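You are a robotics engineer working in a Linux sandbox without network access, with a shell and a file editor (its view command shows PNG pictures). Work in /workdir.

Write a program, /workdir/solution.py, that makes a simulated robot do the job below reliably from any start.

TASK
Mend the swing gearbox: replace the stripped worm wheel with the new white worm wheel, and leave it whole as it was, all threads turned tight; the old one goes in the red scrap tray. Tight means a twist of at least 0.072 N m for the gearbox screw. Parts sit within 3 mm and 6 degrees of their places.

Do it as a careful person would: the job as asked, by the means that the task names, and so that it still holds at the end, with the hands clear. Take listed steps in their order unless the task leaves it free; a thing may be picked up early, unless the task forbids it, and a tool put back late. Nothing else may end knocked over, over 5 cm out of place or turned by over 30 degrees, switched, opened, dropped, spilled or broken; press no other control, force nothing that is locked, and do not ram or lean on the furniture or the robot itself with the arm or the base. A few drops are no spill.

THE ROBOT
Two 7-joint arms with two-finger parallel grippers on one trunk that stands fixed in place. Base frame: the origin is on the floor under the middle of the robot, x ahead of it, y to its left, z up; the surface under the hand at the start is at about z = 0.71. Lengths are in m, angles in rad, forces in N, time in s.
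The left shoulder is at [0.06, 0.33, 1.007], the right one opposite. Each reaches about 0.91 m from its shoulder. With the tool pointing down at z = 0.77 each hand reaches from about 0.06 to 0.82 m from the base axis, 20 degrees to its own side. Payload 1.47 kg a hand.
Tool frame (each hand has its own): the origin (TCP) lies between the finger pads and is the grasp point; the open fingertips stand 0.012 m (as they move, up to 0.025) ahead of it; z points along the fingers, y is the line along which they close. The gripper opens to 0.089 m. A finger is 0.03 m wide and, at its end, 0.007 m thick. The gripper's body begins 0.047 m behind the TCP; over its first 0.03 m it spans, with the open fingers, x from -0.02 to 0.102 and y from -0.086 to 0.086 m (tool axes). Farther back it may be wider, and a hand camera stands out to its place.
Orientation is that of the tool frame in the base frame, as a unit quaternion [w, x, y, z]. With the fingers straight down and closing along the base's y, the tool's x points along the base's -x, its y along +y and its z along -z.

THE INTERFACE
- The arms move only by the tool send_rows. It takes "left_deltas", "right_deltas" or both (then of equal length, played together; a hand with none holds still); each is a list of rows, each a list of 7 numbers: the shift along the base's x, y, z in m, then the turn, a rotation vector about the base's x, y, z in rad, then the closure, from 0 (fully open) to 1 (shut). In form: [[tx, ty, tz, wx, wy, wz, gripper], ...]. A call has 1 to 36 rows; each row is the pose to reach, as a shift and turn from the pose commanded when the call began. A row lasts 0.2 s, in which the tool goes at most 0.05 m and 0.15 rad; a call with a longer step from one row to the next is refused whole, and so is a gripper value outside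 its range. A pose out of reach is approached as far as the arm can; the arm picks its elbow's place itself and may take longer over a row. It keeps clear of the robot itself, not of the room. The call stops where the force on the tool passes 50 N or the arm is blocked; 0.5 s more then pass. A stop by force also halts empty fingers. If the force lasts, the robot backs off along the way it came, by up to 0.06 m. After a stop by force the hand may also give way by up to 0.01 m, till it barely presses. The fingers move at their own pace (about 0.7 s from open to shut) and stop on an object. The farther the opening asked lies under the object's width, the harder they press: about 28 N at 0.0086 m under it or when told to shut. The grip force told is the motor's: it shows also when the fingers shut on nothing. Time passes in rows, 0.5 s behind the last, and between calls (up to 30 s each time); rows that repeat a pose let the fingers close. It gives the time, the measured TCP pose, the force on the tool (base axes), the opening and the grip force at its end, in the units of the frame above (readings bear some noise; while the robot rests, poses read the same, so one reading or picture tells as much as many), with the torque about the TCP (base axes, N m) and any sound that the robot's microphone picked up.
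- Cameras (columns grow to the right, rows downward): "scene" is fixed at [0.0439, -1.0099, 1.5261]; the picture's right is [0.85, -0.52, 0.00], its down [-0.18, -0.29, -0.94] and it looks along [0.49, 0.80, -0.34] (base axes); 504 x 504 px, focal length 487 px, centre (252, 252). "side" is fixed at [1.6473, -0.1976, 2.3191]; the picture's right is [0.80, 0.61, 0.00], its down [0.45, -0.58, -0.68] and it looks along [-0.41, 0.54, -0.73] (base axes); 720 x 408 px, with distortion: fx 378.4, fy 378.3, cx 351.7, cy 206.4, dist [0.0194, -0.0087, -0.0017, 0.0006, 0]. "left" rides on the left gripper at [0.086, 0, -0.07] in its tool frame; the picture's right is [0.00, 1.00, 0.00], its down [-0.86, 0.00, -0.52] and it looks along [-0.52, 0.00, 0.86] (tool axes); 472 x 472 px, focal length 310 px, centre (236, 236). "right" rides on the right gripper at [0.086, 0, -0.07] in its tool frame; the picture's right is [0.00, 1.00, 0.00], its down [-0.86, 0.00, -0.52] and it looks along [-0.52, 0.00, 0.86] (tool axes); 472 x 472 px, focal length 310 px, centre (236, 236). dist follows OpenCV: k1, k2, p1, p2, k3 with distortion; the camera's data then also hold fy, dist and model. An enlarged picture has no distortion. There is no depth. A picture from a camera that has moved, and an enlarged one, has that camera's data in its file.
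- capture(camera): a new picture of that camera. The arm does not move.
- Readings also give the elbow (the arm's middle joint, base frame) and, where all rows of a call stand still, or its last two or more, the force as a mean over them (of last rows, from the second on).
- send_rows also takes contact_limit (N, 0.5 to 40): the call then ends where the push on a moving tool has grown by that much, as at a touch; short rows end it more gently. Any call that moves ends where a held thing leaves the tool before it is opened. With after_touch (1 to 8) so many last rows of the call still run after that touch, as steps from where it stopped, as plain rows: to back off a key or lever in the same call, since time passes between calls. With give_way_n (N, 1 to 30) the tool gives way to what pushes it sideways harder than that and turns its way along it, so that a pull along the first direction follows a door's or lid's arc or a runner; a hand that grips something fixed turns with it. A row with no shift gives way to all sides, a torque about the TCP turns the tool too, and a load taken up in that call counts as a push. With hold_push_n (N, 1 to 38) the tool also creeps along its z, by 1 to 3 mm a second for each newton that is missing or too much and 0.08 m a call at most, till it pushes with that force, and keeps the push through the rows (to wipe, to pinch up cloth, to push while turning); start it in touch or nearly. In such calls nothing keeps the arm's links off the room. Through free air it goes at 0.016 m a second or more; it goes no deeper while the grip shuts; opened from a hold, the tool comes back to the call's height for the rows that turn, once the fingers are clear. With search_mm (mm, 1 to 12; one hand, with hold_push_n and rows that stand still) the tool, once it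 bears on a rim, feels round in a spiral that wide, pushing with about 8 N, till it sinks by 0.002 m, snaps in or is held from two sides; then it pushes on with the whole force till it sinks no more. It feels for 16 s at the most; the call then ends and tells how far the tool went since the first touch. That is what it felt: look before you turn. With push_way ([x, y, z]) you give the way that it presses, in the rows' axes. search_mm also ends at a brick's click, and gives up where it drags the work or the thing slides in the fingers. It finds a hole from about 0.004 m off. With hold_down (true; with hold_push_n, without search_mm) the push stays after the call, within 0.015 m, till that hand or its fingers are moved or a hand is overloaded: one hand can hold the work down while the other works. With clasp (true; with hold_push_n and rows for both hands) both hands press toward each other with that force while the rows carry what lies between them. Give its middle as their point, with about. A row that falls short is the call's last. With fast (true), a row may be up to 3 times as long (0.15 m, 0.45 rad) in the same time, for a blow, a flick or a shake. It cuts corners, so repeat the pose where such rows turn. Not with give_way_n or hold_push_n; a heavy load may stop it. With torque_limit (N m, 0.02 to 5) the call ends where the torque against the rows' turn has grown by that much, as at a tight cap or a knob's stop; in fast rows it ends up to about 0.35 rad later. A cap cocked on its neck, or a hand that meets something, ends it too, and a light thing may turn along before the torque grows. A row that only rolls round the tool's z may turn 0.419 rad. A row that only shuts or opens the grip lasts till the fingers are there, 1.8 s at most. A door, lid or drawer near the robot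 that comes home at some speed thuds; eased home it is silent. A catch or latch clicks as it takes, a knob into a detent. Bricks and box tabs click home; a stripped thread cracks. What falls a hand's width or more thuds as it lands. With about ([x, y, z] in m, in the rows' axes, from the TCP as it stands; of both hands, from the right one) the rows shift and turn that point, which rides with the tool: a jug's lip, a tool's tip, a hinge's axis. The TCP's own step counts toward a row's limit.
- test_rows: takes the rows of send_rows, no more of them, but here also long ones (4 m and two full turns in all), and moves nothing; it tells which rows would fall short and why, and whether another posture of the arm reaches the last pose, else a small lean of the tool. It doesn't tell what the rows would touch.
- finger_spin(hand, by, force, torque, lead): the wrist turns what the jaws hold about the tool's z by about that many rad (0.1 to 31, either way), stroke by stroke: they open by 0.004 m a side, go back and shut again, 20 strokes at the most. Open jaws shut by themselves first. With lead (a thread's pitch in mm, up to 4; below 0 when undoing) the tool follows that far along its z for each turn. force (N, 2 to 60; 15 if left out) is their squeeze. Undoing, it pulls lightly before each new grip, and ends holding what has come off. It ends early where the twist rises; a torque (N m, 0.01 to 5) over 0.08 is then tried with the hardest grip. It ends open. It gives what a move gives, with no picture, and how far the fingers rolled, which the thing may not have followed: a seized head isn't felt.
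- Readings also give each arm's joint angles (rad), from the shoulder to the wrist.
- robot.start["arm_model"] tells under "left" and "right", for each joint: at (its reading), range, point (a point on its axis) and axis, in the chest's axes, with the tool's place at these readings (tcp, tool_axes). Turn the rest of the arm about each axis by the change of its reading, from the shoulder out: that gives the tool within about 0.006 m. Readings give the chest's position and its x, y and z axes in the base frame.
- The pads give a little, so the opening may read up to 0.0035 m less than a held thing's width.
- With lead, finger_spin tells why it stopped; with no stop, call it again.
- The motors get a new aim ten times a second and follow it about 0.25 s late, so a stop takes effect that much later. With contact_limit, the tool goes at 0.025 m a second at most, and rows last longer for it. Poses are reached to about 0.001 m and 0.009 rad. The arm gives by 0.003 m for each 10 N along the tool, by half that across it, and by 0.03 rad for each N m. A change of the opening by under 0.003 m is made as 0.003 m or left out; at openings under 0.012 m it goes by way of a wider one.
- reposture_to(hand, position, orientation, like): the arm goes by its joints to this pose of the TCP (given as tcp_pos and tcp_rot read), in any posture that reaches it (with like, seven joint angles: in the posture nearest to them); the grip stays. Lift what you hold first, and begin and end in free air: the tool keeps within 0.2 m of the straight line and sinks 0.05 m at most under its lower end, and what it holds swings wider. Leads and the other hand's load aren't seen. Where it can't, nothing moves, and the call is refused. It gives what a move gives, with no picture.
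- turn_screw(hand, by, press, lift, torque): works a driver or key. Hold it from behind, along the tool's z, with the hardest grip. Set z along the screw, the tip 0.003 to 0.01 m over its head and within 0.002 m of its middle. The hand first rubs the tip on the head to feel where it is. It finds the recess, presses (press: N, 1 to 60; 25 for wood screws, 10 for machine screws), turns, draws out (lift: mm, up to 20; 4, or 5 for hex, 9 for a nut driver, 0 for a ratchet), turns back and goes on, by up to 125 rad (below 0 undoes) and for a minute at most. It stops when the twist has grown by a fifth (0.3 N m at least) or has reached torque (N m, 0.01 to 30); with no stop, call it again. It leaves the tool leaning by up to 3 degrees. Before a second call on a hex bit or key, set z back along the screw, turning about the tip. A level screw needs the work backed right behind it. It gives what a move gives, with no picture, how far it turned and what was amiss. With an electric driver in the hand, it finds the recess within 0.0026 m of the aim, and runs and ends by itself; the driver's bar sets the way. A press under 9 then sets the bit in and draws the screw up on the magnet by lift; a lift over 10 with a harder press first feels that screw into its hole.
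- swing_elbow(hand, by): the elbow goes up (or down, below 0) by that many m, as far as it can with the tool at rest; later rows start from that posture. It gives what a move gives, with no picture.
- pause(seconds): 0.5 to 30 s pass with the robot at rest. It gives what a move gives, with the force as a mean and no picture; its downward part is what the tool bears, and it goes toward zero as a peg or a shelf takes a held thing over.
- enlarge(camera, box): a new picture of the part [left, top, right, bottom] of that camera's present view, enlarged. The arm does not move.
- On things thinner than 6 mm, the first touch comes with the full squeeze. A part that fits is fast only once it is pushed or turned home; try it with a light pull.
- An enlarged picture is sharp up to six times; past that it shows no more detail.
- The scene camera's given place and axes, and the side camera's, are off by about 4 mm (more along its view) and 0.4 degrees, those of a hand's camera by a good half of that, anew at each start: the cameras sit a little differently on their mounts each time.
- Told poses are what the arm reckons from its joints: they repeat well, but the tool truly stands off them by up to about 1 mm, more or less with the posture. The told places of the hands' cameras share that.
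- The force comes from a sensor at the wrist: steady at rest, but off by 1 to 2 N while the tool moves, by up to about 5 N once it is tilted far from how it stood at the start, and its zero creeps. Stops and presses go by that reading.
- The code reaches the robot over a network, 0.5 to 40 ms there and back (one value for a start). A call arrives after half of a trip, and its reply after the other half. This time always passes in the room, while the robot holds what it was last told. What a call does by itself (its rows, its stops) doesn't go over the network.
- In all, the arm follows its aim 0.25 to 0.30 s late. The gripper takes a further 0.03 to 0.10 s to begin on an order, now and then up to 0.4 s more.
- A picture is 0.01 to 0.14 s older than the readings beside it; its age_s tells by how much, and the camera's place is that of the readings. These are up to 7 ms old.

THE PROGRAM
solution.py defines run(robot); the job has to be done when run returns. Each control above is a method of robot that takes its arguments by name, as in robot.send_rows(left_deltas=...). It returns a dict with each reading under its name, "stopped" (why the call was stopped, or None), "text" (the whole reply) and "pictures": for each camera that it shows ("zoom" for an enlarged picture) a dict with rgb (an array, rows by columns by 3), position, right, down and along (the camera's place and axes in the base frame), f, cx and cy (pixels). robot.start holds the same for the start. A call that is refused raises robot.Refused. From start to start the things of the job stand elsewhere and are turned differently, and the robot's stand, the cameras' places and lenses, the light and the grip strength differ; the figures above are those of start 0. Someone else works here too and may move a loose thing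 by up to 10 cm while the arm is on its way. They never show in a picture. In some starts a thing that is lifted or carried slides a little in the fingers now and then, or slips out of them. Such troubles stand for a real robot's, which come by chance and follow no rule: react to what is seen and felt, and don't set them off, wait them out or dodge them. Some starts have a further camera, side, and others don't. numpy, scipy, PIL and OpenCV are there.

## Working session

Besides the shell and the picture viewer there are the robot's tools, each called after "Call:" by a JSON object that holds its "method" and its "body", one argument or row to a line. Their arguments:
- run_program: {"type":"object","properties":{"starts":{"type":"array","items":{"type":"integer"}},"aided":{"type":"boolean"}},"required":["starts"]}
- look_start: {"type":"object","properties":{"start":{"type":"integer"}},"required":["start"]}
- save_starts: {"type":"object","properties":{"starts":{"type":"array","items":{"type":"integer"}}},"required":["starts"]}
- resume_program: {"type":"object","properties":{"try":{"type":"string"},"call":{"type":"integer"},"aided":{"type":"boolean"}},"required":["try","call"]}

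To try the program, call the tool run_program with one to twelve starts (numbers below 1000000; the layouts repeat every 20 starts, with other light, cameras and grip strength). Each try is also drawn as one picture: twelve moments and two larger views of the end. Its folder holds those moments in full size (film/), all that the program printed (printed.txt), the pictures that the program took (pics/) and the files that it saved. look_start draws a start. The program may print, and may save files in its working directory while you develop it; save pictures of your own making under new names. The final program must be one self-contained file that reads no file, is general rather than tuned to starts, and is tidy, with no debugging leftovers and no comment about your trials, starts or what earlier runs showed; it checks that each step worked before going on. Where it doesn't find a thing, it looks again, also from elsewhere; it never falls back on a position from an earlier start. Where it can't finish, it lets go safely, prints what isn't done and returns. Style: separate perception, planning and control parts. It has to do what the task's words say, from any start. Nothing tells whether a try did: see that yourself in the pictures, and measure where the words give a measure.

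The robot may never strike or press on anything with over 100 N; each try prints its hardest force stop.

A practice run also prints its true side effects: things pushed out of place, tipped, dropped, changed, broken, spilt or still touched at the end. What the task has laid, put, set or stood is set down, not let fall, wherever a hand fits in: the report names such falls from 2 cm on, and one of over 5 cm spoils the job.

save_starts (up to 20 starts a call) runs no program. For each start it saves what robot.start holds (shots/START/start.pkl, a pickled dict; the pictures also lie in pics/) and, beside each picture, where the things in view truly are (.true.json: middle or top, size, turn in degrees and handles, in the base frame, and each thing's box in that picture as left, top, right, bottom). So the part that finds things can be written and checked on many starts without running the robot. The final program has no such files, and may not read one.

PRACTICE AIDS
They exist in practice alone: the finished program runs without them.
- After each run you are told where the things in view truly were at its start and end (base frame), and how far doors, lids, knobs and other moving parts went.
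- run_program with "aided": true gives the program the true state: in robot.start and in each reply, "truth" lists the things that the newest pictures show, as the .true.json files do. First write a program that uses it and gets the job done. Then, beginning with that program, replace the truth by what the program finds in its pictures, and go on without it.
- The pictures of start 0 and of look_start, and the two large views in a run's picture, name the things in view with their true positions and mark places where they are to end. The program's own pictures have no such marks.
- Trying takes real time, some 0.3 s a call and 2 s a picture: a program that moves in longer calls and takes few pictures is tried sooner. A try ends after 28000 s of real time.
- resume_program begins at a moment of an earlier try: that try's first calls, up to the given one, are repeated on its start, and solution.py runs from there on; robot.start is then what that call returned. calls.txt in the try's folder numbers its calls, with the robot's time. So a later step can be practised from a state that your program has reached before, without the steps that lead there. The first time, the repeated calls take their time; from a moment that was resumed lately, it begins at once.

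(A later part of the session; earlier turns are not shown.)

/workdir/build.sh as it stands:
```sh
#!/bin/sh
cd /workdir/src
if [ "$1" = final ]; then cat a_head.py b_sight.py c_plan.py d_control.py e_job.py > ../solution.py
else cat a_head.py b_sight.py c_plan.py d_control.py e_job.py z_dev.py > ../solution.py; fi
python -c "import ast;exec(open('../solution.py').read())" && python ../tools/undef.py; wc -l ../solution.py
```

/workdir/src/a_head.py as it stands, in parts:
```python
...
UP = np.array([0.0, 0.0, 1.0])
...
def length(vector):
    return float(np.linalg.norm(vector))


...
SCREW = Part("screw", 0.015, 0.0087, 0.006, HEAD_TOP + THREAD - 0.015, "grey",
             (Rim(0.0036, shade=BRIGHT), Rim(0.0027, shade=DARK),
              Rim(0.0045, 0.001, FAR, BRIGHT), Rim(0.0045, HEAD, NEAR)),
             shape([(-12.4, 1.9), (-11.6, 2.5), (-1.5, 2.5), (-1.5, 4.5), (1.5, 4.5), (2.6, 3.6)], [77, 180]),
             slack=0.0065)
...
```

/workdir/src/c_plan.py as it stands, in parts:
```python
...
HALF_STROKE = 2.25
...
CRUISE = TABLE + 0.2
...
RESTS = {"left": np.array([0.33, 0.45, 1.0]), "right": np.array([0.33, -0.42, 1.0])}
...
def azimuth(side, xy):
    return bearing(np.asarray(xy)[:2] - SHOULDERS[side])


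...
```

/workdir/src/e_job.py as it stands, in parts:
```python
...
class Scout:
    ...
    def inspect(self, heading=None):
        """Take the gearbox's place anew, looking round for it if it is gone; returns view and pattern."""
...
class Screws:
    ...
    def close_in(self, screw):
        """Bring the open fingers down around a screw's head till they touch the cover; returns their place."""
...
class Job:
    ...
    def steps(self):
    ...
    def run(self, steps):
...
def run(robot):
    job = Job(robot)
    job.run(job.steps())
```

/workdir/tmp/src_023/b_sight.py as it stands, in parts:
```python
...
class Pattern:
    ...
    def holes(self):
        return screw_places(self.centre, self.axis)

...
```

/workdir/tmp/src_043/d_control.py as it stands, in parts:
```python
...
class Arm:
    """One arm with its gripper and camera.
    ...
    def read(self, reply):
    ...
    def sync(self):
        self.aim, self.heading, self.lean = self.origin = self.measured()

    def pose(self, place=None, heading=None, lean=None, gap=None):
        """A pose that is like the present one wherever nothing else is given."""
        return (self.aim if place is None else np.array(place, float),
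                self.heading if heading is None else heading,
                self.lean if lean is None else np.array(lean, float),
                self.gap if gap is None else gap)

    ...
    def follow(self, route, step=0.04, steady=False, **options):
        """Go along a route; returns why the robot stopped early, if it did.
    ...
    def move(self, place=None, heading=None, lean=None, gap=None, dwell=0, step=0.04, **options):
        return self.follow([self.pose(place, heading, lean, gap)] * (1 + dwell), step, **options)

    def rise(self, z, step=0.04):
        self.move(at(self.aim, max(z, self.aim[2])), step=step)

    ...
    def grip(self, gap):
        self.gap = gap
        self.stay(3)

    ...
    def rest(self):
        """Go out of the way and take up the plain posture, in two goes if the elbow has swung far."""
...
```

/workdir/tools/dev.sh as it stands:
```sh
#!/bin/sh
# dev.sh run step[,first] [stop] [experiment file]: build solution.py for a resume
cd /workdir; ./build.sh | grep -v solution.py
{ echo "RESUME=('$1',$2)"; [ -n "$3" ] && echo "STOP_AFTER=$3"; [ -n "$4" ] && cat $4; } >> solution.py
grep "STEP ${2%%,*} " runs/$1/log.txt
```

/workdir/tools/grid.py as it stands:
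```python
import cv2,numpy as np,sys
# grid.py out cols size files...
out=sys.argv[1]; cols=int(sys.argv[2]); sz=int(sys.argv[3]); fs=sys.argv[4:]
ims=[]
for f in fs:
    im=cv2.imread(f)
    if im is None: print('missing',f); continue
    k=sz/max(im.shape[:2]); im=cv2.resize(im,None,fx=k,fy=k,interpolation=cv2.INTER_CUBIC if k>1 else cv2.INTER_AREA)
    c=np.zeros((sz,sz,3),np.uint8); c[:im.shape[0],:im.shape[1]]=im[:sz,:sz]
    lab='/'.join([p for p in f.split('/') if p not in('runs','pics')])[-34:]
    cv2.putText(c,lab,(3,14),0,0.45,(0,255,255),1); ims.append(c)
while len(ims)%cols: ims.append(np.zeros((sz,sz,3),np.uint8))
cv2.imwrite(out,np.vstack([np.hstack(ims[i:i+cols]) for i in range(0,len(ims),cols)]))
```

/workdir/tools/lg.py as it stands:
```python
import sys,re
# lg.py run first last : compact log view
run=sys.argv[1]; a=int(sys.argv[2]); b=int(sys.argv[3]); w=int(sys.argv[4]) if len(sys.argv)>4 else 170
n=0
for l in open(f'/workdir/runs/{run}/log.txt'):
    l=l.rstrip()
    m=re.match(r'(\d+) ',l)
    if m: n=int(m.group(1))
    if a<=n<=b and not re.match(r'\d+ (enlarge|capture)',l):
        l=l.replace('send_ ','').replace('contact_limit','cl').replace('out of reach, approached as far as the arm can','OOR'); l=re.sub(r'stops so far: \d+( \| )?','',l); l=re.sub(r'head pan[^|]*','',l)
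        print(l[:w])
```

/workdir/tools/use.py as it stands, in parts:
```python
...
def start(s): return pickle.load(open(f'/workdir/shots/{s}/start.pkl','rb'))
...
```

```bash
cd /workdir && python3 tools/grid.py tmp/g.png 3 470 runs/049_start302/p714.png runs/049_start302/p725.png runs/049_start302/p728.png runs/049_start302/p730.png runs/049_start302/p732.png runs/049_start302/p734.png; python3 tools/lg.py 049_start317 530 640 170 | grep -v "find_driver None" | grep -v "truth screws" | grep -v "^>>" | grep -v " l 0.3" | grep -E "truth|left the|o 0.0[23]|TROUBLE" | cut -c1-120
```

```text
530 1184 r 0.3722 -0.0167 0.9556 h-1.321 F -1.5 -1.5 15.4 Tz 0.17 o 0.0337 J 0.2 0.1 2.05 n=2
531 1185 r 0.3722 -0.0171 0.9556 h-1.424 F -1.3 -1.5 15.4 Tz 0.2 o 0.0337 J 0.2 0.1 2.15 n=2
532 1185 r 0.3725 -0.017 0.9556 h-1.384 F -1.2 -1.2 15.1 Tz -0.06 o 0.0337 J 0.2 0.1 2.11 n=1
533 1186 r 0.3702 -0.0149 0.966 h-1.377 F 0.6 -0.1 -1.3 Tz 0.01 o 0.0337 J 0.2 0.1 2.12 n=1
534 1187 r 0.3702 -0.0154 1.0143 h-1.377 F 0.7 0.2 -1.3 Tz 0.01 o 0.0337 J 0.2 0.1 2.1 n=2
535 1192 r 0.5396 -0.2693 1.0136 h1.819 F 1.0 -0.5 -0.4 Tz 0.01 o 0.0 J 0.1 0.0 -1.69 n=25 heard: thud | stopped in row 
## TROUBLE what the right hand held has slipped from it
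## truth blue screwdriver [0.448, -0.288, 0.744] 35.0 88
## truth blue screwdriver [0.447, -0.286, 0.734] 34.0 93
## truth blue screwdriver [0.446, -0.272, 0.72] 19.0 175
559 1231 r 0.372 -0.2972 0.7346 h0.340 F -1.6 -0.2 6.4 Tz 0.03 o 0.0332 J -0.1 -0.1 -0.18 n=3
560 1232 r 0.3714 -0.2964 0.7724 h0.340 F 0.7 -0.1 -1.2 Tz 0.0 o 0.0332 J -0.1 0.0 -0.27 n=4
561 1237 r 0.5173 -0.2077 0.8794 h-1.578 F 0.5 -0.1 -1.0 Tz 0.01 o 0.0332 J -0.4 -0.1 1.93 n=20
562 1241 r 0.517 -0.2067 0.7806 h-1.578 F 0.6 -0.1 -1.2 Tz 0.01 o 0.0332 J -0.3 -0.4 2.1 n=3 cl=8
563 1245 r 0.5175 -0.2069 0.7424 h-1.578 F 0.6 -0.1 -0.5 Tz 0.0 o 0.0332 J -0.3 -0.4 2.15 n=16 cl=3 stopped in row 15 (r
## truth blue screwdriver [0.517, -0.285, 0.726] -91.0 173
572 1261 r 0.5177 -0.2026 0.7457 h-1.582 F 0.5 -0.4 -0.3 Tz -0.01 o 0.0332 J -0.3 -0.4 2.17 n=3
573 1262 r 0.5171 -0.2026 0.7855 h-1.579 F 0.4 -0.1 -0.6 Tz 0.0 o 0.0 J -0.3 -0.3 2.1 n=4 stopped in row 4 (right hand):
## TROUBLE what the right hand held has slipped from it
## truth blue screwdriver [0.518, -0.283, 0.726] -89.0 157
592 1292 r 0.5167 -0.201 0.7461 h-1.571 F 0.1 0.2 -0.5 Tz 0.02 o 0.0337 J 0.2 -0.0 1.87 n=3
593 1293 r 0.5165 -0.2007 0.786 h-1.574 F 0.3 -0.2 -1.4 Tz 0.0 o 0.0337 J 0.2 -0.0 1.86 n=5
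594 1296 r 0.5174 -0.2945 0.9494 h-1.574 F 0.2 0.2 -1.3 Tz 0.0 o 0.0337 J 0.1 -0.0 1.65 n=14
595 1299 r 0.4975 -0.1359 1.0678 h-1.556 F 0.1 0.3 -0.6 Tz 0.01 o 0.0 J 0.0 1.5 0.85 n=13 heard: thud | stopped in row 1
## TROUBLE what the right hand held has slipped from it
## truth blue screwdriver [0.475, -0.059, 0.736] -94.0 76
## truth red scrap tray [0.574, 0.109, 0.722] -83.0 0
## truth blue screwdriver [0.477, -0.061, 0.738] -95.0 85
## truth cream pull knob [0.591, -0.029, 0.723] -83.0 0
## truth blue screwdriver [0.526, -0.077, 0.725] -117.0 22
## truth stripped worm wheel [0.572, 0.101, 0.732] -58.0 0
## TROUBLE the fingers did not find the screwdriver
639 1365 r 0.5334 -0.064 0.7348 h1.132 F -1.0 0.3 5.2 Tz 0.0 o 0.0279 J 0.4 -0.1 -0.56 n=3
640 1366 r 0.5329 -0.0644 0.7717 h1.132 F 0.3 0.0 -1.3 Tz 0.0 o 0.0279 J 0.4 -0.1 -0.57 n=4
```

```bash
cd /workdir && ls tmp | head -100; ls runs | head -30; grep -l "finger_spin" tmp/*.py | head
```

```text
a.png
a.py
b.png
blk.py
e1.py
e10.py
e11.py
e12.py
e13.py
e14.py
e15.py
e16.py
e17.py
e18.py
e2.py
e3.py
e4.py
e5.py
e6.py
e7.py
e8.py
e9.py
final_043.py
foot.py
g.png
g1.png
g2.png
geo.py
inhand.py
inhand2.py
inhand3.py
leaf.png
leafz0.png
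leafz1.png
leafz2.png
m0.png
m1.png
m1.py
m2.png
m3.png
mount_017_start1.pkl
mount_017_start17.pkl
mount_017_start18.pkl
mount_017_start8.pkl
old1
probe.py
q1.py
q2.py
q3.py
r1.png
r2.png
src_023
src_027
src_031
src_034
src_039
src_041
src_043
t1.py
t10.py
t11.py
t12.py
t13.py
t2.py
t3.py
t4.py
t5.py
t6.py
t7.py
t8.py
t9.py
x1.py
x10.py
x2.py
x3.py
x4.py
x5.py
x6.py
x7.py
x8.py
x9.py
002_start0
003_start0
004_start0
005_start0
006_start0
007_start0
008_start0
009_start0
010_start0
011_start0
012_start0
013_start0
013_start1
013_start2
013_start3
014_start0
015_start0
016_start1
016_start17
016_start18
016_start8
017_start1
017_start17
017_start18
017_start8
018_start0
019_start0
019_start3
019_start7
020_start100
```

View /workdir/tmp/g.png

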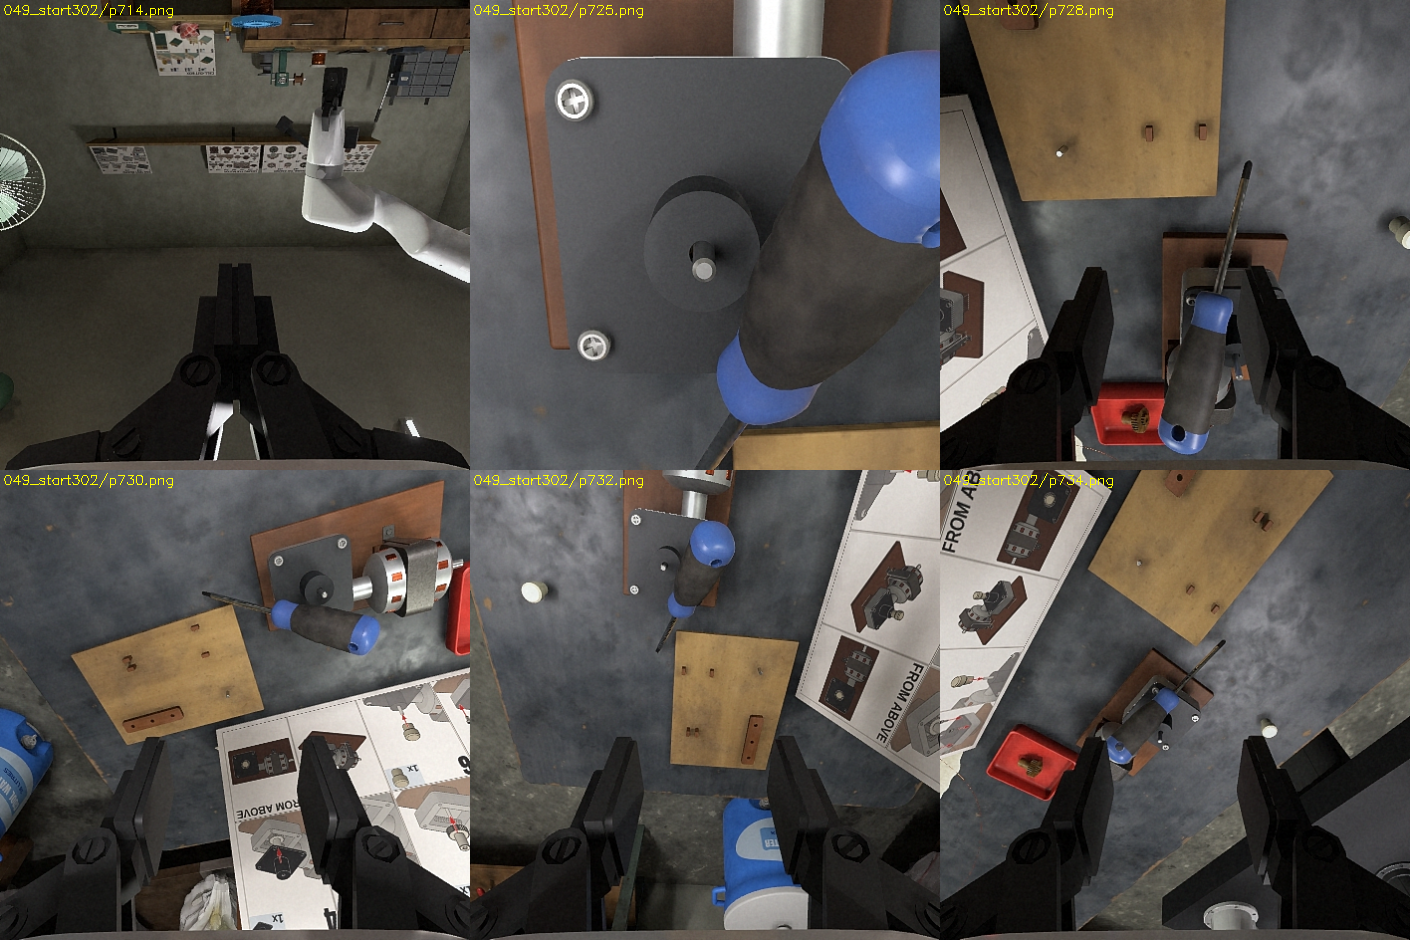

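```bash
cd /workdir && grep -l -i "finger_spin" runs/0*/calls.txt; cat > tmp/x11.py <<'EOF'
def experiment(job,robot):
    arm,screws=job.right,job.screws
    def yaw(screw):
        t=[t for t in robot.truth if t['name']=='gearbox screw' and length(np.array(t['centre'][:2])-job.scout.gearbox.holes[screw])<0.01]
        return t[0]['yaw'] if t else None
    for screw in range(3):
        plate=screws.close_in(screw); low=plate+(0.0006,0.0003,0.001)[screw]*UP; gap=SCREW.open_gap
        print('screw',screw,'yaw',yaw(screw),'lift',job.scout.lifts[screw])
        arm.move(low,steady=True)
        for k in range(4):
            first=azimuth('right',low)+HALF_STROKE
            arm.follow([arm.pose(gap=gap),arm.pose(low,first,gap=gap)],steady=True); arm.grip(0); z=arm.twist; out=[]
            for i in range(12):
                arm.move(heading=arm.heading-0.35,steady=True); out.append(round(arm.twist-z,2))
                if arm.twist-z>0.3: break
            print(k,arm.opening,z,out,arm.force)
        arm.grip(gap); arm.rise(CRUISE); arm.rest()
    job.scout.inspect(); print([yaw(k) for k in range(3)])
    job.run(job.steps()[18:19]); job.scout.inspect(); print([yaw(k) for k in range(3)])
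    return True
EOF
sh tools/dev.sh 049_start312 18 "" tmp/x11.py
```

```text
runs/004_start0/calls.txt
runs/005_start0/calls.txt
undefined [] unused ['persistent_id', 'persistent_load']
## STEP 18 after call 477
```

Call:
{"method": "resume_program", "body": {
  "try": "049_start312",
  "call": 477,
  "aided": true
}}

```text
start 312: the program ran to its end; ended at 1271 s after 168 calls; force stops 0; side effects: gear screw3 is still touched; picture: runs/050_start312/film.png
truly, at the start (base frame, m): pedestal fan motor middle [0.61, -0.054, 0.766], turned -92.0 degrees; white worm wheel middle [0.667, -0.273, 0.736], turned 34.0 degrees; black gearbox cover middle [0.608, -0.104, 0.788], turned -93.0 degrees; gearbox screw middle [0.578, -0.073, 0.773], turned -92.0 degrees; gearbox screw middle [0.575, -0.133, 0.773], turned -92.0 degrees; gearbox screw middle [0.637, -0.136, 0.773], turned -92.0 degrees; cream pull knob middle [0.608, -0.104, 0.823], turned -92.0 degrees; gear scrap top [0.622, 0.143, 0.714], turned -85.0 degrees; blue screwdriver middle [0.562, -0.295, 0.733], turned -90.0 degrees; gear board middle [0.61, -0.296, 0.721], turned -90.0 degrees; red scrap tray middle [0.622, 0.143, 0.722], turned -85.0 degrees
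truly, at the end (base frame, m): pedestal fan motor middle [0.61, -0.055, 0.766], turned -92.0 degrees; white worm wheel middle [0.608, -0.105, 0.772], turned -24.0 degrees; brass clutch collar middle [0.608, -0.105, 0.795], turned -92.0 degrees; black gearbox cover middle [0.607, -0.105, 0.788], turned -92.0 degrees; gearbox screw middle [0.578, -0.074, 0.773], turned -156.0 degrees; gearbox screw middle [0.576, -0.134, 0.773], turned -60.0 degrees; gearbox screw middle [0.637, -0.136, 0.773], turned -127.0 degrees; cream pull knob middle [0.476, -0.256, 0.723], turned -92.0 degrees; gear scrap top [0.622, 0.143, 0.714], turned -85.0 degrees; blue screwdriver middle [0.562, -0.295, 0.733], turned -90.0 degrees; gearbox leaflet middle [0.806, -0.048, 0.844], turned -90.0 degrees; gear board middle [0.61, -0.296, 0.721], turned -90.0 degrees; red scrap tray middle [0.622, 0.143, 0.722], turned -85.0 degrees; lower motor cover middle [0.55, -0.19, 0.449], turned -90.0 degrees; motor nest middle [0.55, -0.19, 0.44], turned -90.0 degrees; red side cutters middle [1.031, -0.042, 0.719], turned 45.0 degrees
truly, parts that move: red side cutters handle turns from 0 (shut) to 38 (open) degrees: -0 at the start, -0 to -0 on the way, -0 at the end
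screw 0 yaw -50.0 lift 0.00019999999999998058
0 0.0087 0.01 [-0.01, -0.03, 0.0, 0.02, 0.01, 0.0, 0.0, 0.03, 0.01, 0.01, 0.01, -0.01] [ 0.2  0.3 -0.3]
1 0.0087 0.0 [0.04, 0.04, 0.02, 0.05, 0.03, 0.03, 0.03, 0.01, -0.02, 0.02, 0.03, -0.01] [-0.1  0.4 -0.5]
2 0.0087 -0.02 [0.04, 0.06, 0.01, 0.05, 0.01, 0.02, 0.01, 0.07, 0.03, 0.04, 0.04, 0.03] [ 0.2  0.7 -0.6]
3 0.0087 0.0 [0.08, 0.01, 0.02, 0.05, -0.01, 0.02, 0.01, 0.04, 0.06, 0.04, 0.0, 0.02] [ 0.2  0.5 -0.5]
screw 1 yaw 71.0 lift 0.00039999999999995855
0 0.0087 0.0 [-0.01, -0.01, -0.01, 0.0, 0.01, 0.0, 0.03, 0.02, 0.04, 0.04, 0.0, 0.1] [ 0.   0.  -0.6]
1 0.0087 -0.01 [0.06, -0.02, 0.01, -0.01, 0.06, 0.03, 0.08, 0.05, 0.05, 0.06, 0.0, 0.05] [-0.4 -0.9 -0.6]
2 0.0087 0.02 [-0.02, -0.02, 0.07, -0.03, 0.02, 0.02, 0.01, 0.02, 0.01, -0.01, -0.01, 0.07] [-0.3 -0.1 -0.6]
3 0.0087 -0.01 [0.03, 0.02, 0.05, -0.02, 0.04, 0.05, 0.0, 0.03, 0.02, 0.05, 0.04, 0.05] [-0.3 -0.6 -0.6]
screw 2 yaw -24.0 lift 0.0005000000000000586
0 0.0087 0.0 [-0.02, -0.01, -0.01, -0.02, 0.01, 0.03, 0.0, 0.06, 0.03, 0.05, 0.07, 0.04] [ 0.   0.  -0.3]
CRASH Slipped('what the right hand held has slipped from it') 645 experiment
calls 645 cpu 6
```

```bash
cd /workdir && for r in runs/049_* runs/04[12]_*; do echo $r $(grep -h "## measure_tip" $r/log.txt | sed 's/## measure_tip//' | tr -d '\n' | sed 's/  */ /g'); done | grep '\['; python3 tools/lg.py 049_start312 478 610 200 | grep -v "^>>" | grep -v "truth screws" | awk '{print}' | cut -c1-175 | head -135
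```

```text
runs/049_start300 [ 0.0021 -0.0003 0.1786] [-0.0021 0.0002 0.1783] [-0.0059 0.0002 0.178 ]
runs/049_start301 [ 0.0035 -0.001 0.1782] [0.0017 0.0002 0.1779] [0.0034 0.0007 0.1778]
runs/049_start302 [0.0005 0.0006 0.179 ]
runs/049_start303 [0.0015 0.0009 0.1796] [-0.0008 0.0003 0.1795] [-0.0008 -0. 0.1792]
runs/049_start312 [-0.0003 0.0013 0.1784] [-0.0008 0.0019 0.1781] [-0.0037 0.0022 0.1779]
runs/049_start313 [ 0.0009 -0.0001 0.1784] [0.0005 0.0009 0.178 ] [-0.0019 0.0003 0.1782]
runs/049_start314 [0.0022 0.0004 0.1785] [-0.0033 -0.0003 0.178 ] [-0.0031 0.0004 0.1779]
runs/049_start316 [0.0017 0.0006 0.1789] [-0.0016 0.0006 0.1785] [-0.0044 0.0011 0.1783]
runs/049_start317 [0.0019 0.0007 0.1791] [ 0.001 -0.0002 0.1786] [-0.001 0.0005 0.1785]
runs/049_start318 [0.0017 0.0016 0.1797] [-0.0015 0.0007 0.1797] [-0.0035 0.0007 0.1797]
runs/049_start319 [0.0008 0.001 0.1797] [-0.0013 0.0008 0.1796] [-0.0034 0. 0.1796]
478 1076 r 0.6066 -0.1528 0.9139 h1.537 F 0.3 0.0 -0.6 Tz 0.0 o 0.0 J 0.2 -0.1 -1.19 n=3
## find_pattern [ 0.608 -0.1043] 1.5319 sc [1.21 1.17 1.16] off [0.1 0.1 0.1]
480 1079 r 0.5626 -0.2116 0.8802 h-1.582 F 0.2 0.1 -0.7 Tz -0.01 o 0.0519 J 0.5 0.1 1.74 n=11
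481 1080 r 0.5634 -0.2116 0.8762 h-1.579 F 0.4 0.0 -0.6 Tz 0.0 o 0.0519 J 0.5 0.1 1.74 n=1 cl=8
## find_driver Driver(butt=([ 0.5637, -0.1894]), direction=-1.5832872598131837)
483 1081 r 0.5636 -0.2112 0.8796 h-1.588 F 0.1 0.0 -0.6 Tz 0.0 o 0.0519 J 0.5 0.1 1.75 n=3
484 1086 r 0.5633 -0.2111 0.7887 h-1.588 F 0.2 0.0 -0.8 Tz -0.01 o 0.0519 J 0.5 0.2 1.7 n=3 cl=8
485 1090 r 0.5635 -0.2117 0.7456 h-1.579 F 0.0 0.1 -0.7 Tz 0.0 o 0.0519 J 0.5 0.2 1.66 n=14 cl=4
486 1091 r 0.5635 -0.2117 0.7459 h-1.579 F 0.2 0.0 -0.5 Tz 0.01 o 0.0333 J 0.5 0.2 1.66 n=3
487 1093 r 0.5628 -0.2116 0.7864 h-1.579 F 0.0 0.0 -1.5 Tz 0.0 o 0.0333 J 0.5 0.2 1.68 n=5
488 1096 r 0.5399 -0.2988 0.95 h-1.571 F 0.1 0.2 -1.5 Tz -0.01 o 0.0333 J 0.4 0.0 1.61 n=13
489 1099 r 0.52 -0.1217 1.0685 h-1.618 F 0.8 0.4 -1.3 Tz 0.1 o 0.0333 J 0.3 1.5 0.88 n=13
490 1102 l 0.5205 0.1495 1.0205 h1.568 F 1.1 0.0 -0.3 Tz -0.02 o 0.06 J -0.3 -0.1 1.99 n=11
491 1105 l 0.5204 0.0509 1.0001 h-0.786 F -0.4 1.5 -0.1 Tz 0.05 o 0.06 J -0.5 1.5 0.69 n=12
492 1106 l 0.5199 -0.0494 1.0 h-0.787 F -0.4 1.7 -0.3 Tz 0.05 o 0.06 J -0.4 1.6 0.66 n=3
493 1110 l 0.5195 -0.1017 0.9997 h-0.787 F -1.0 1.3 -0.2 Tz 0.13 o 0.06 J -0.2 1.7 0.64 n=9 cl=4
494 1112 l 0.5196 -0.1012 1.0001 h-0.465 F -1.7 2.4 -0.6 Tz -0.06 o 0.0276 J -0.2 1.7 0.64 n=3
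495 1113 r 0.5204 -0.122 1.0683 h-1.588 F 1.1 0.3 -0.1 Tz 0.14 o 0.0552 J 0.3 1.5 0.87 n=3
496 1116 r 0.5204 -0.1094 1.0589 h-1.568 F 0.3 0.0 -0.6 Tz -0.01 o 0.0552 J 0.5 0.0 2.01 n=13
497 1118 r 0.5205 -0.1095 1.0589 h-1.568 F 0.8 0.0 -0.6 Tz 0.0 o 0.0336 J 0.5 0.0 2.01 n=3
498 1120 l 0.5199 -0.1014 1.0001 h0.001 F -0.7 1.4 -0.2 Tz 0.1 o 0.0597 J -0.2 1.7 0.64 n=3
499 1122 l 0.5199 0.0498 1.0006 h-3.141 F -0.6 1.5 0.0 Tz 0.07 o 0.0597 J -0.5 1.5 0.69 n=4
500 1122 l 0.5199 0.0499 1.0005 h0.000 F -0.5 1.6 0.0 Tz 0.07 o 0.0597 J -0.5 1.5 0.69 n=1
501 1125 l 0.3301 0.4502 1.0005 h1.574 F 1.0 -0.2 -0.3 Tz -0.01 o 0.0597 J -0.9 0.3 0.88 n=12
502 1127 repos l 0.33 0.4494 0.9996 h0.419 F 0.9 0.1 -0.6 Tz -0.01 o 0.0597 J -0.4 -0.0 0.01
503 1128 r 0.5213 -0.1092 1.0589 h-1.568 F 0.4 0.0 -0.5 Tz 0.0 o 0.0336 J 0.5 0.0 2.01 n=1
504 1134 r 0.5967 -0.2896 1.0101 h1.859 F 0.1 0.1 -0.5 Tz -0.02 o 0.0336 J 0.2 0.0 -1.8 n=25
505 1135 r 0.5972 -0.2904 0.9233 h1.855 F 0.1 0.1 -0.5 Tz 0.0 o 0.0336 J 0.2 0.0 -1.81 n=4
506 1138 r 0.5971 -0.29 0.8956 h1.855 F -0.2 0.3 -0.2 Tz 0.0 o 0.0336 J 0.2 0.0 -1.81 n=14 cl=2 stopped in row 8 (right hand): touch
507 1139 r 0.5914 -0.2705 0.9535 h1.857 F 0.2 0.2 -0.5 Tz -0.01 o 0.0336 J 0.2 0.0 -1.76 n=3
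## truth blue screwdriver [0.59, -0.266, 0.878] 106.0 87
## find_tip [250 230]
## measure_tip [-0.0003 0.0013 0.1784]
509 1140 r 0.5913 -0.2706 1.0134 h1.855 F 0.2 0.3 -0.5 Tz -0.01 o 0.0336 J 0.2 0.0 -1.76 n=2
510 1142 r 0.5765 -0.0731 1.0125 h1.860 F -0.1 0.3 -0.6 Tz -0.01 o 0.0336 J 0.4 -0.0 -1.39 n=5
511 1143 r 0.5768 -0.074 0.9883 h1.860 F 0.1 0.1 -0.7 Tz 0.0 o 0.0336 J 0.4 -0.0 -1.39 n=2
## truth blue screwdriver [0.575, -0.07, 0.913] 107.0 87
## find_part [(([ 0.5783, -0.0733, 0.7805]), 1.2565971612930298)]
513 1144 r 0.5766 -0.074 0.9646 h1.860 F 0.4 0.1 -0.6 Tz -0.01 o 0.0336 J 0.4 -0.0 -1.39 n=1
514 1170 turn_ r 0.5761 -0.077 0.9551 h-1.361 F 0.5 0.2 -0.4 Tz -0.01 o 0.0336 J 0.7 0.1 1.74 by=60 press=17 lift=4 torque=0.12 turned: 1.431 | stopped: the twist has grown
515 1172 r 0.5771 -0.0757 0.955 h-1.361 F -3.2 -1.4 16.9 Tz 0.0 o 0.0336 J 0.7 0.1 1.74 n=5 hold_push_n=17
516 1172 r 0.578 -0.0759 0.9548 h-1.460 F -3.3 -1.0 17.1 Tz 0.12 o 0.0336 J 0.7 0.1 1.83 n=2
517 1174 r 0.5779 -0.0748 0.9546 h-1.555 F -2.9 -0.8 15.7 Tz 0.15 o 0.0336 J 0.7 0.1 1.92 n=2
518 1174 r 0.5772 -0.0751 0.955 h-1.654 F -2.9 -0.4 16.4 Tz 0.19 o 0.0336 J 0.8 0.1 2.02 n=2
519 1175 r 0.5776 -0.0747 0.955 h-1.616 F -2.6 -0.3 16.2 Tz -0.05 o 0.0336 J 0.8 0.1 1.98 n=1
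520 1176 r 0.5791 -0.0755 0.9626 h-1.616 F 0.1 0.2 -1.7 Tz -0.02 o 0.0336 J 0.7 0.1 1.98 n=1
## tighten True
521 1177 r 0.579 -0.0743 1.0139 h-1.608 F 0.0 0.3 -1.5 Tz -0.01 o 0.0336 J 0.7 0.1 1.99 n=2
522 1182 r 0.5954 -0.2895 1.0132 h1.765 F 0.1 0.3 -1.3 Tz 0.0 o 0.0336 J 0.2 0.0 -1.71 n=25
523 1184 r 0.5956 -0.2904 0.9257 h1.765 F 0.1 0.1 -1.3 Tz -0.01 o 0.0336 J 0.2 0.0 -1.72 n=4
524 1187 r 0.5964 -0.2888 0.8953 h1.766 F 0.1 0.3 -0.3 Tz 0.0 o 0.0336 J 0.2 0.1 -1.73 n=14 cl=2 stopped in row 9 (right hand): touch
525 1188 r 0.5918 -0.269 0.9568 h1.768 F 0.2 0.2 -1.5 Tz -0.01 o 0.0336 J 0.3 0.0 -1.68 n=3
## truth blue screwdriver [0.591, -0.265, 0.882] 93.0 88
## find_tip [253 239]
## measure_tip [-0.0008 0.0019 0.1781]
527 1189 r 0.5916 -0.269 1.012 h1.766 F 0.3 0.0 -1.5 Tz -0.01 o 0.0336 J 0.2 0.0 -1.67 n=2
528 1190 r 0.5742 -0.1328 1.0127 h1.766 F 0.5 0.2 -1.3 Tz -0.01 o 0.0336 J 0.4 0.0 -1.41 n=4
529 1192 r 0.5747 -0.1333 0.989 h1.766 F 0.3 0.3 -1.5 Tz -0.01 o 0.0336 J 0.4 0.0 -1.41 n=2
## truth blue screwdriver [0.574, -0.129, 0.914] 96.0 87
## find_part [(([ 0.576 , -0.1331, 0.7807]), 1.2114334106445312)]
531 1192 r 0.5747 -0.1333 0.965 h1.766 F 0.1 0.1 -1.2 Tz -0.01 o 0.0336 J 0.4 0.0 -1.41 n=1
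532 1193 r 0.5741 -0.1333 0.9641 h1.766 F 0.2 0.2 -1.4 Tz -0.01 o 0.0336 J 0.4 0.0 -1.41 n=1
533 1217 turn_ r 0.5734 -0.1382 0.9547 h-1.228 F 0.6 0.5 -0.4 Tz -0.01 o 0.0336 J 0.6 0.1 1.52 by=60 press=17 lift=4 torque=0.12 turned: 1.693 | stopped: the twist has grown
534 1218 r 0.5749 -0.1379 0.9547 h-1.228 F -3.5 -1.2 16.6 Tz 0.01 o 0.0336 J 0.6 0.1 1.52 n=5 hold_push_n=17
535 1219 r 0.5744 -0.138 0.9547 h-1.323 F -3.5 -1.4 16.2 Tz 0.12 o 0.0336 J 0.6 0.1 1.62 n=2
536 1220 r 0.5756 -0.1372 0.9546 h-1.424 F -3.9 -1.1 16.1 Tz 0.16 o 0.0336 J 0.6 0.1 1.71 n=2
537 1221 r 0.5754 -0.1368 0.9546 h-1.523 F -3.4 -0.6 16.4 Tz 0.25 o 0.0336 J 0.7 0.1 1.81 n=2
538 1222 r 0.5746 -0.1371 0.9547 h-1.483 F -2.9 -0.4 15.4 Tz -0.03 o 0.0336 J 0.7 0.1 1.77 n=1
539 1223 r 0.5751 -0.136 0.9629 h-1.482 F 0.1 0.0 -1.5 Tz 0.0 o 0.0336 J 0.7 0.1 1.78 n=1
## tighten True
540 1224 r 0.5787 -0.1364 1.0127 h-1.475 F 0.3 0.4 -1.5 Tz -0.01 o 0.0336 J 0.6 0.1 1.77 n=2
541 1229 r 0.5962 -0.2893 1.0133 h1.724 F 0.1 0.1 -1.3 Tz 0.0 o 0.0336 J 0.2 0.0 -1.66 n=23
542 1230 r 0.5961 -0.2894 0.9262 h1.724 F 0.2 0.0 -1.3 Tz 0.0 o 0.0336 J 0.2 0.0 -1.67 n=4
543 1233 r 0.5961 -0.2894 0.8951 h1.724 F 0.1 0.2 -0.2 Tz 0.0 o 0.0336 J 0.2 0.0 -1.68 n=14 cl=2 stopped in row 9 (right hand): touch
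544 1234 r 0.5926 -0.2693 0.9565 h1.724 F 0.4 0.1 -1.1 Tz -0.01 o 0.0333 J 0.2 0.0 -1.63 n=3
## truth blue screwdriver [0.593, -0.266, 0.882] 79.0 88
## find_tip [249 256]
## measure_tip [-0.0037 0.0022 0.1779]
546 1236 r 0.593 -0.2688 1.0122 h1.724 F -0.1 -0.1 -1.7 Tz -0.01 o 0.0333 J 0.2 0.0 -1.62 n=2
547 1237 r 0.6358 -0.1327 1.0125 h1.728 F 0.4 -0.2 -1.0 Tz 0.0 o 0.0333 J 0.4 0.0 -1.41 n=4
548 1238 r 0.6346 -0.1322 0.9879 h1.728 F 0.2 0.2 -1.3 Tz 0.0 o 0.0333 J 0.4 0.0 -1.4 n=2
## truth blue screwdriver [0.635, -0.129, 0.913] 80.0 88
## find_part [(([ 0.638 , -0.1359, 0.7808]), 1.25607430934906)]
550 1239 r 0.6361 -0.1326 0.9651 h1.727 F 0.2 0.1 -1.0 Tz 0.0 o 0.0333 J 0.4 0.0 -1.41 n=1
551 1262 turn_ r 0.636 -0.1382 0.9545 h-0.941 F 0.6 0.5 0.2 Tz 0.0 o 0.0333 J 0.6 0.2 1.16 by=60 press=17 lift=4 torque=0.12 turned: 1.379 | stopped: the twist has grown
552 1264 r 0.6376 -0.1381 0.9544 h-0.938 F -3.7 -0.8 16.4 Tz 0.0 o 0.0333 J 0.6 0.2 1.16 n=5 hold_push_n=17
553 1265 r 0.6365 -0.1386 0.9545 h-1.036 F -3.8 -1.0 16.4 Tz 0.12 o 0.0333 J 0.6 0.2 1.25 n=2
554 1266 r 0.6375 -0.1383 0.9545 h-1.132 F -4.2 -0.9 16.8 Tz 0.19 o 0.0333 J 0.7 0.2 1.34 n=2
555 1266 r 0.638 -0.1386 0.9545 h-1.094 F -4.0 -0.9 16.8 Tz -0.03 o 0.0333 J 0.6 0.2 1.3 n=1
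556 1267 r 0.6405 -0.1417 0.9621 h-1.094 F 0.3 0.5 -1.4 Tz -0.02 o 0.0333 J 0.6 0.2 1.29 n=1
## tighten True
557 1268 r 0.6428 -0.1404 1.0122 h-1.094 F 0.3 0.3 -1.1 Tz 0.0 o 0.0333 J 0.6 0.2 1.3 n=2
558 1270 r 0.5207 -0.1091 1.0601 h-1.569 F 0.3 0.2 -1.2 Tz 0.0 o 0.0333 J 0.9 0.1 1.98 n=4
559 1273 l 0.52 0.1516 1.0198 h1.571 F 0.6 0.0 -1.0 Tz -0.02 o 0.0597 J -0.4 -0.1 1.98 n=11
560 1276 l 0.5195 0.0506 1.0005 h-2.113 F -0.9 1.2 -0.7 Tz 0.13 o 0.0597 J -0.6 1.5 0.69 n=12
561 1277 l 0.5202 -0.0487 0.9997 h2.819 F -0.6 1.6 -0.8 Tz 0.1 o 0.0597 J -0.4 1.6 0.67 n=3
562 1281 l 0.5194 -0.101 1.0002 h2.356 F -0.8 1.1 -0.7 Tz 0.11 o 0.0597 J -0.2 1.7 0.65 n=9 cl=4
563 1283 l 0.5199 -0.1009 1.0004 h1.572 F -0.2 0.8 -0.5 Tz 0.08 o 0.0273 J -0.2 1.7 0.64 n=3
564 1284 r 0.5209 -0.1093 1.0599 h-1.568 F 0.2 0.4 -0.3 Tz -0.01 o 0.0543 J 0.9 0.1 1.98 n=3
565 1287 r 0.5207 -0.1225 1.0687 h-1.537 F 1.0 0.2 -0.3 Tz 0.13 o 0.0543 J 0.5 1.5 0.87 n=13
566 1289 r 0.5207 -0.1225 1.0687 h-1.520 F 1.0 -0.4 -0.1 Tz 0.42 o 0.0333 J 0.5 1.5 0.87 n=3
567 1290 l 0.5198 -0.1009 1.0002 h2.358 F -1.0 1.1 -0.6 Tz 0.13 o 0.06 J -0.2 1.7 0.65 n=3
568 1292 l 0.5201 0.0512 1.0002 h2.358 F -0.9 1.0 -0.8 Tz 0.12 o 0.06 J -0.5 1.5 0.7 n=4
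569 1292 l 0.5196 0.0511 0.9998 h-0.463 F -0.7 1.3 -0.9 Tz 0.1 o 0.06 J -0.5 1.5 0.68 n=1
570 1296 l 0.3296 0.4499 1.0001 h1.574 F 0.9 -0.7 -0.9 Tz -0.02 o 0.06 J -1.0 0.3 0.86 n=12
571 1297 repos l 0.3303 0.4503 1.0001 h0.417 F 0.4 -0.3 -0.8 Tz -0.02 o 0.06 J -0.4 -0.0 0.01
572 1300 r 0.5403 -0.2994 0.9498 h-1.571 F 0.0 0.5 -0.4 Tz 0.0 o 0.0333 J 0.7 0.1 1.59 n=13
573 1303 r 0.5636 -0.2115 0.8796 h-1.576 F 0.2 0.2 -0.4 Tz 0.01 o 0.0333 J 0.8 0.2 1.64 n=8
574 1307 r 0.5634 -0.2116 0.781 h-1.586 F 0.3 0.3 -0.3 Tz -0.01 o 0.0333 J 0.7 0.4 1.55 n=3 cl=8
575 1311 r 0.5638 -0.2121 0.7472 h-1.585 F 0.9 0.0 -0.2 Tz 0.06 o 0.0333 J 0.7 0.4 1.51 n=16 cl=3 stopped in row 12 (right hand): touch
576 1312 r 0.5633 -0.2111 0.7475 h-1.585 F 0.4 0.2 -0.1 Tz 0.0 o 0.0519 J 0.7 0.4 1.51 n=3
577 1314 r 0.5632 -0.2119 0.9106 h-1.585 F 0.5 0.3 -0.1 Tz -0.01 o 0.0519 J 0.8 0.2 1.69 n=5
## STEP 19 after call 577
578 1316 r 0.4758 -0.2566 0.8793 h-1.001 F 0.2 0.3 -0.4 Tz 0.0 o 0.0372 J 0.8 -0.0 1.2 n=7
579 1319 r 0.4757 -0.2557 0.8153 h-1.001 F 0.1 0.2 -0.2 Tz 0.0 o 0.0372 J 0.8 0.1 1.09 n=2 cl=8
## truth blue screwdriver [0.562, -0.295, 0.733] -91.0 0
## find_part [(([ 0.4761, -0.2561, 0.736 ]), 1.5798571109771729)]
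581 1320 r 0.4764 -0.2564 0.7726 h-0.999 F 0.5 0.1 -0.3 Tz -0.01 o 0.0372 J 0.8 0.3 0.96 n=2
582 1323 r 0.4762 -0.2555 0.7421 h-0.999 F 0.3 0.2 -0.3 Tz 0.0 o 0.0372 J 0.7 0.4 0.88 n=8 cl=4
583 1324 r 0.4762 -0.2555 0.7421 h-0.999 F 0.4 0.3 -0.2 Tz 0.0 o 0.0216 J 0.7 0.4 0.88 n=3
584 1326 r 0.4758 -0.2558 0.7664 h-0.999 F 0.5 0.2 -0.4 Tz 0.0 o 0.0216 J 0.8 0.3 0.95 n=3
585 1330 r 0.6067 -0.1518 0.9145 h1.537 F 0.4 -0.1 -0.4 Tz -0.01 o 0.0216 J 0.8 0.3 -1.4 n=22
## truth cream pull knob [0.607, -0.152, 0.895] 53.0 0
## find_pattern [ 0.608 -0.1044] 1.5318 sc [1.25 1.17 1.1 ] off [0.1 0.1 0.1]
587 1335 r 0.608 -0.1048 0.8727 h-0.994 F 0.3 0.2 -0.4 Tz 0.0 o 0.0216 J 1.1 0.6 1.0 n=19
## truth cream pull knob [0.608, -0.105, 0.854] -92.0 0
## find_part [(([ 0.6084, -0.1055, 0.8672]), 0.8789660930633545)]
589 1336 r 0.6082 -0.1046 0.858 h-0.993 F 0.3 0.3 -0.4 Tz 0.0 o 0.0216 J 1.1 0.7 0.99 n=2
590 1338 r 0.608 -0.1045 0.8524 h-1.002 F 0.3 0.2 -0.3 Tz 0.0 o 0.0216 J 1.1 0.7 1.0 n=13 cl=4 stopped in row 7 (right hand): touch
591 1340 r 0.6089 -0.104 0.8539 h-1.002 F 0.2 0.3 -0.3 Tz 0.0 o 0.0216 J 1.1 0.7 1.0 n=3
592 1341 r 0.6089 -0.1042 0.8532 h-1.002 F 0.2 0.2 -0.4 Tz 0.0 o 0.0216 J 1.1 0.7 1.0 n=10 cl=4 stopped in row 4 (right hand): touch
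593 1342 r 0.6087 -0.103 0.8553 h-1.002 F 0.3 0.2 -0.3 Tz 0.0 o 0.0216 J 1.1 0.7 1.0 n=3
594 1344 r 0.6081 -0.1035 0.8528 h-1.002 F 0.0 -0.2 -0.2 Tz 0.0 o 0.0216 J 1.1 0.7 1.0 n=11 cl=4 stopped in row 5 (right hand): touch
595 1345 r 0.6073 -0.104 0.8541 h-1.002 F 0.4 0.4 -0.4 Tz 0.0 o 0.0216 J 1.1 0.7 1.0 n=3
596 1347 r 0.6078 -0.104 0.8436 h-1.002 F 1.0 -0.7 0.2 Tz 0.0 o 0.0216 J 1.1 0.7 1.0 n=10 cl=4 stopped in row 10 (right hand): touch
```

```bash
cd /workdir && cat > solution.py <<'EOF'
exec(open('/workdir/src/a_head.py').read()+open('/workdir/src/b_sight.py').read()+open('/workdir/src/c_plan.py').read()+open('/workdir/src/d_control.py').read())
def run(robot):
    robot.start['pictures']=robot.capture(camera='right')['pictures']
    arm=Arm(robot,'right'); arm.gap=0
    def show(t): print(t,arm.place.round(3),arm.joints.round(2),arm.reply['right_elbow'],arm.reply['time_s'],[l for l in arm.reply['text'].split('\n') if not l.startswith(('left','right','chest','time'))])
    show('start'); arm.rise(CRUISE); show('risen')
    arm.read(robot.swing_elbow(hand='right',by=0.2)); arm.sync(); show('swung')
    arm.move(RESTS['right'],1.179); show('moved')
    arm.rest(); show('rest')
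    for p,h in (([0.45,0.09,0.91],2.4),([0.5,-0.1,0.91],-1.5),([0.3,0.1,0.91],0),([0.3,-0.3,0.91],0),([0.5,0.15,0.91],2.4),([0.6,-0.3,0.91],-2)):
        arm.move(p,h); show('at')
        arm.read(robot.swing_elbow(hand='right',by=0.2)); arm.sync(); show('swung')
EOF
```

```text
(no output)
```

Call:
{"method": "resume_program", "body": {
  "try": "049_start315",
  "call": 327,
  "aided": true
}}

```text
start 315: the program ran to its end; ended at 710 s after 19 calls; force stops 0; side effects: gear wheel is still touched; picture: runs/051_start315/film.png
truly, at the start (base frame, m): pedestal fan motor middle [0.534, 0.001, 0.766], turned -92.0 degrees; white worm wheel middle [0.62, -0.164, 0.736], turned -34.0 degrees; black gearbox cover middle [0.532, -0.049, 0.788], turned -92.0 degrees; gearbox screw middle [0.502, -0.018, 0.773], turned -92.0 degrees; gearbox screw middle [0.501, -0.078, 0.773], turned -92.0 degrees; gearbox screw middle [0.563, -0.08, 0.773], turned -92.0 degrees; cream pull knob middle [0.532, -0.049, 0.823], turned -92.0 degrees; gear scrap top [0.571, 0.191, 0.714], turned -93.0 degrees; blue screwdriver middle [0.517, -0.24, 0.733], turned -90.0 degrees; gear board middle [0.565, -0.24, 0.721], turned -90.0 degrees; gearbox leaflet middle [0.756, 0.002, 0.844], turned -90.0 degrees; red scrap tray middle [0.571, 0.191, 0.722], turned -93.0 degrees; copper wire middle [0.68, 0.433, 0.718]
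truly, at the end (base frame, m): pedestal fan motor middle [0.533, 0.001, 0.766], turned -92.0 degrees; white worm wheel middle [0.606, -0.289, 0.891], turned 169.0 degrees; black gearbox cover middle [0.389, -0.049, 0.725], turned -93.0 degrees; gearbox screw middle [0.61, -0.257, 0.725], turned 168.0 degrees; gearbox screw middle [0.611, -0.29, 0.725], turned -164.0 degrees; gearbox screw middle [0.61, -0.321, 0.725], turned -173.0 degrees; cream pull knob middle [0.364, -0.157, 0.723], turned -91.0 degrees; gear scrap top [0.571, 0.191, 0.714], turned -93.0 degrees; gear board middle [0.565, -0.24, 0.721], turned -90.0 degrees; blue screwdriver middle [0.517, -0.24, 0.733], turned -90.0 degrees; gearbox leaflet middle [0.756, 0.002, 0.844], turned -90.0 degrees; cotton thread middle [0.918, -0.201, 0.711]; copper wire middle [0.68, 0.433, 0.718]
truly, parts that move: red side cutters handle turns from 0 (shut) to 38 (open) degrees: -0 at the start, -0 to -0 on the way, -0 at the end
start [0.446 0.089 0.774] [ 0.    0.93  1.02  1.75 -0.93  1.02 -1.06] [0.3107, -0.2849, 1.16] 666.6 []
risen [0.446 0.088 0.91 ] [-0.09  0.76  1.22  1.66 -0.74  1.26 -1.16] [0.2781, -0.2999, 1.2071] 668.1 []
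swung [0.446 0.088 0.91 ] [ 0.31  0.45  0.61  1.7  -0.29  1.08 -1.43] [0.2081, -0.25, 1.252] 669.4 []
moved [ 0.329 -0.42   1.   ] [-0.33 -0.69  0.01  2.54  0.    1.28 -1.51] [-0.077, -0.2819, 1.2671] 672.9 []
rest [ 0.33  -0.42   1.001] [-0.32 -0.68 -0.    2.53  0.    1.29  0.  ] [-0.0751, -0.2849, 1.2681] 676.7 []
at [0.45  0.09  0.909] [ 0.46  0.42  0.43  1.7  -0.2   1.05 -1.45] [0.1959, -0.2382, 1.2552] 681.4 []
swung [0.45  0.09  0.909] [ 0.46  0.42  0.43  1.7  -0.2   1.05 -1.45] [0.1958, -0.2382, 1.256] 682.2 []
at [ 0.5  -0.1   0.91] [ 0.55  0.13 -0.06  2.05  0.    0.93  1.98] [0.139, -0.2862, 1.29] 688.4 []
swung [ 0.5  -0.1   0.91] [ 0.55  0.13 -0.06  2.05  0.    0.93  1.98] [0.1399, -0.2859, 1.29] 689.2 []
at [0.3  0.1  0.91] [ 0.8   0.13  0.28  2.06 -0.07  0.94  1.12] [0.1121, -0.2559, 1.2911] 692.0 []
swung [0.3  0.1  0.91] [ 0.8   0.13  0.28  2.06 -0.07  0.94  1.12] [0.1121, -0.2559, 1.2911] 692.9 []
at [ 0.3  -0.3   0.91] [ 0.41 -0.85 -0.28  2.87 -0.24  1.09  0.33] [-0.1049, -0.418, 1.2379] 695.7 []
swung [ 0.3  -0.3   0.91] [ 0.27 -0.83 -0.14  2.87 -0.12  1.07  0.23] [-0.1121, -0.3851, 1.2442] 696.7 []
at [0.5   0.15  0.911] [ 0.75  0.68  0.13  1.26 -0.11  1.2  -1.5 ] [0.219, -0.173, 1.2029] 700.9 []
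swung [0.5  0.15 0.91] [ 0.75  0.68  0.13  1.26 -0.11  1.2  -1.5 ] [0.2192, -0.172, 1.2031] 701.7 []
at [ 0.601 -0.3    0.91 ] [ 0.7   0.35 -0.72  1.86  0.27  1.    1.86] [0.188, -0.267, 1.268] 708.7 []
swung [ 0.6  -0.3   0.91] [ 0.47  0.3  -0.46  1.87  0.15  0.99  1.94] [0.188, -0.291, 1.2731] 709.8 []
```

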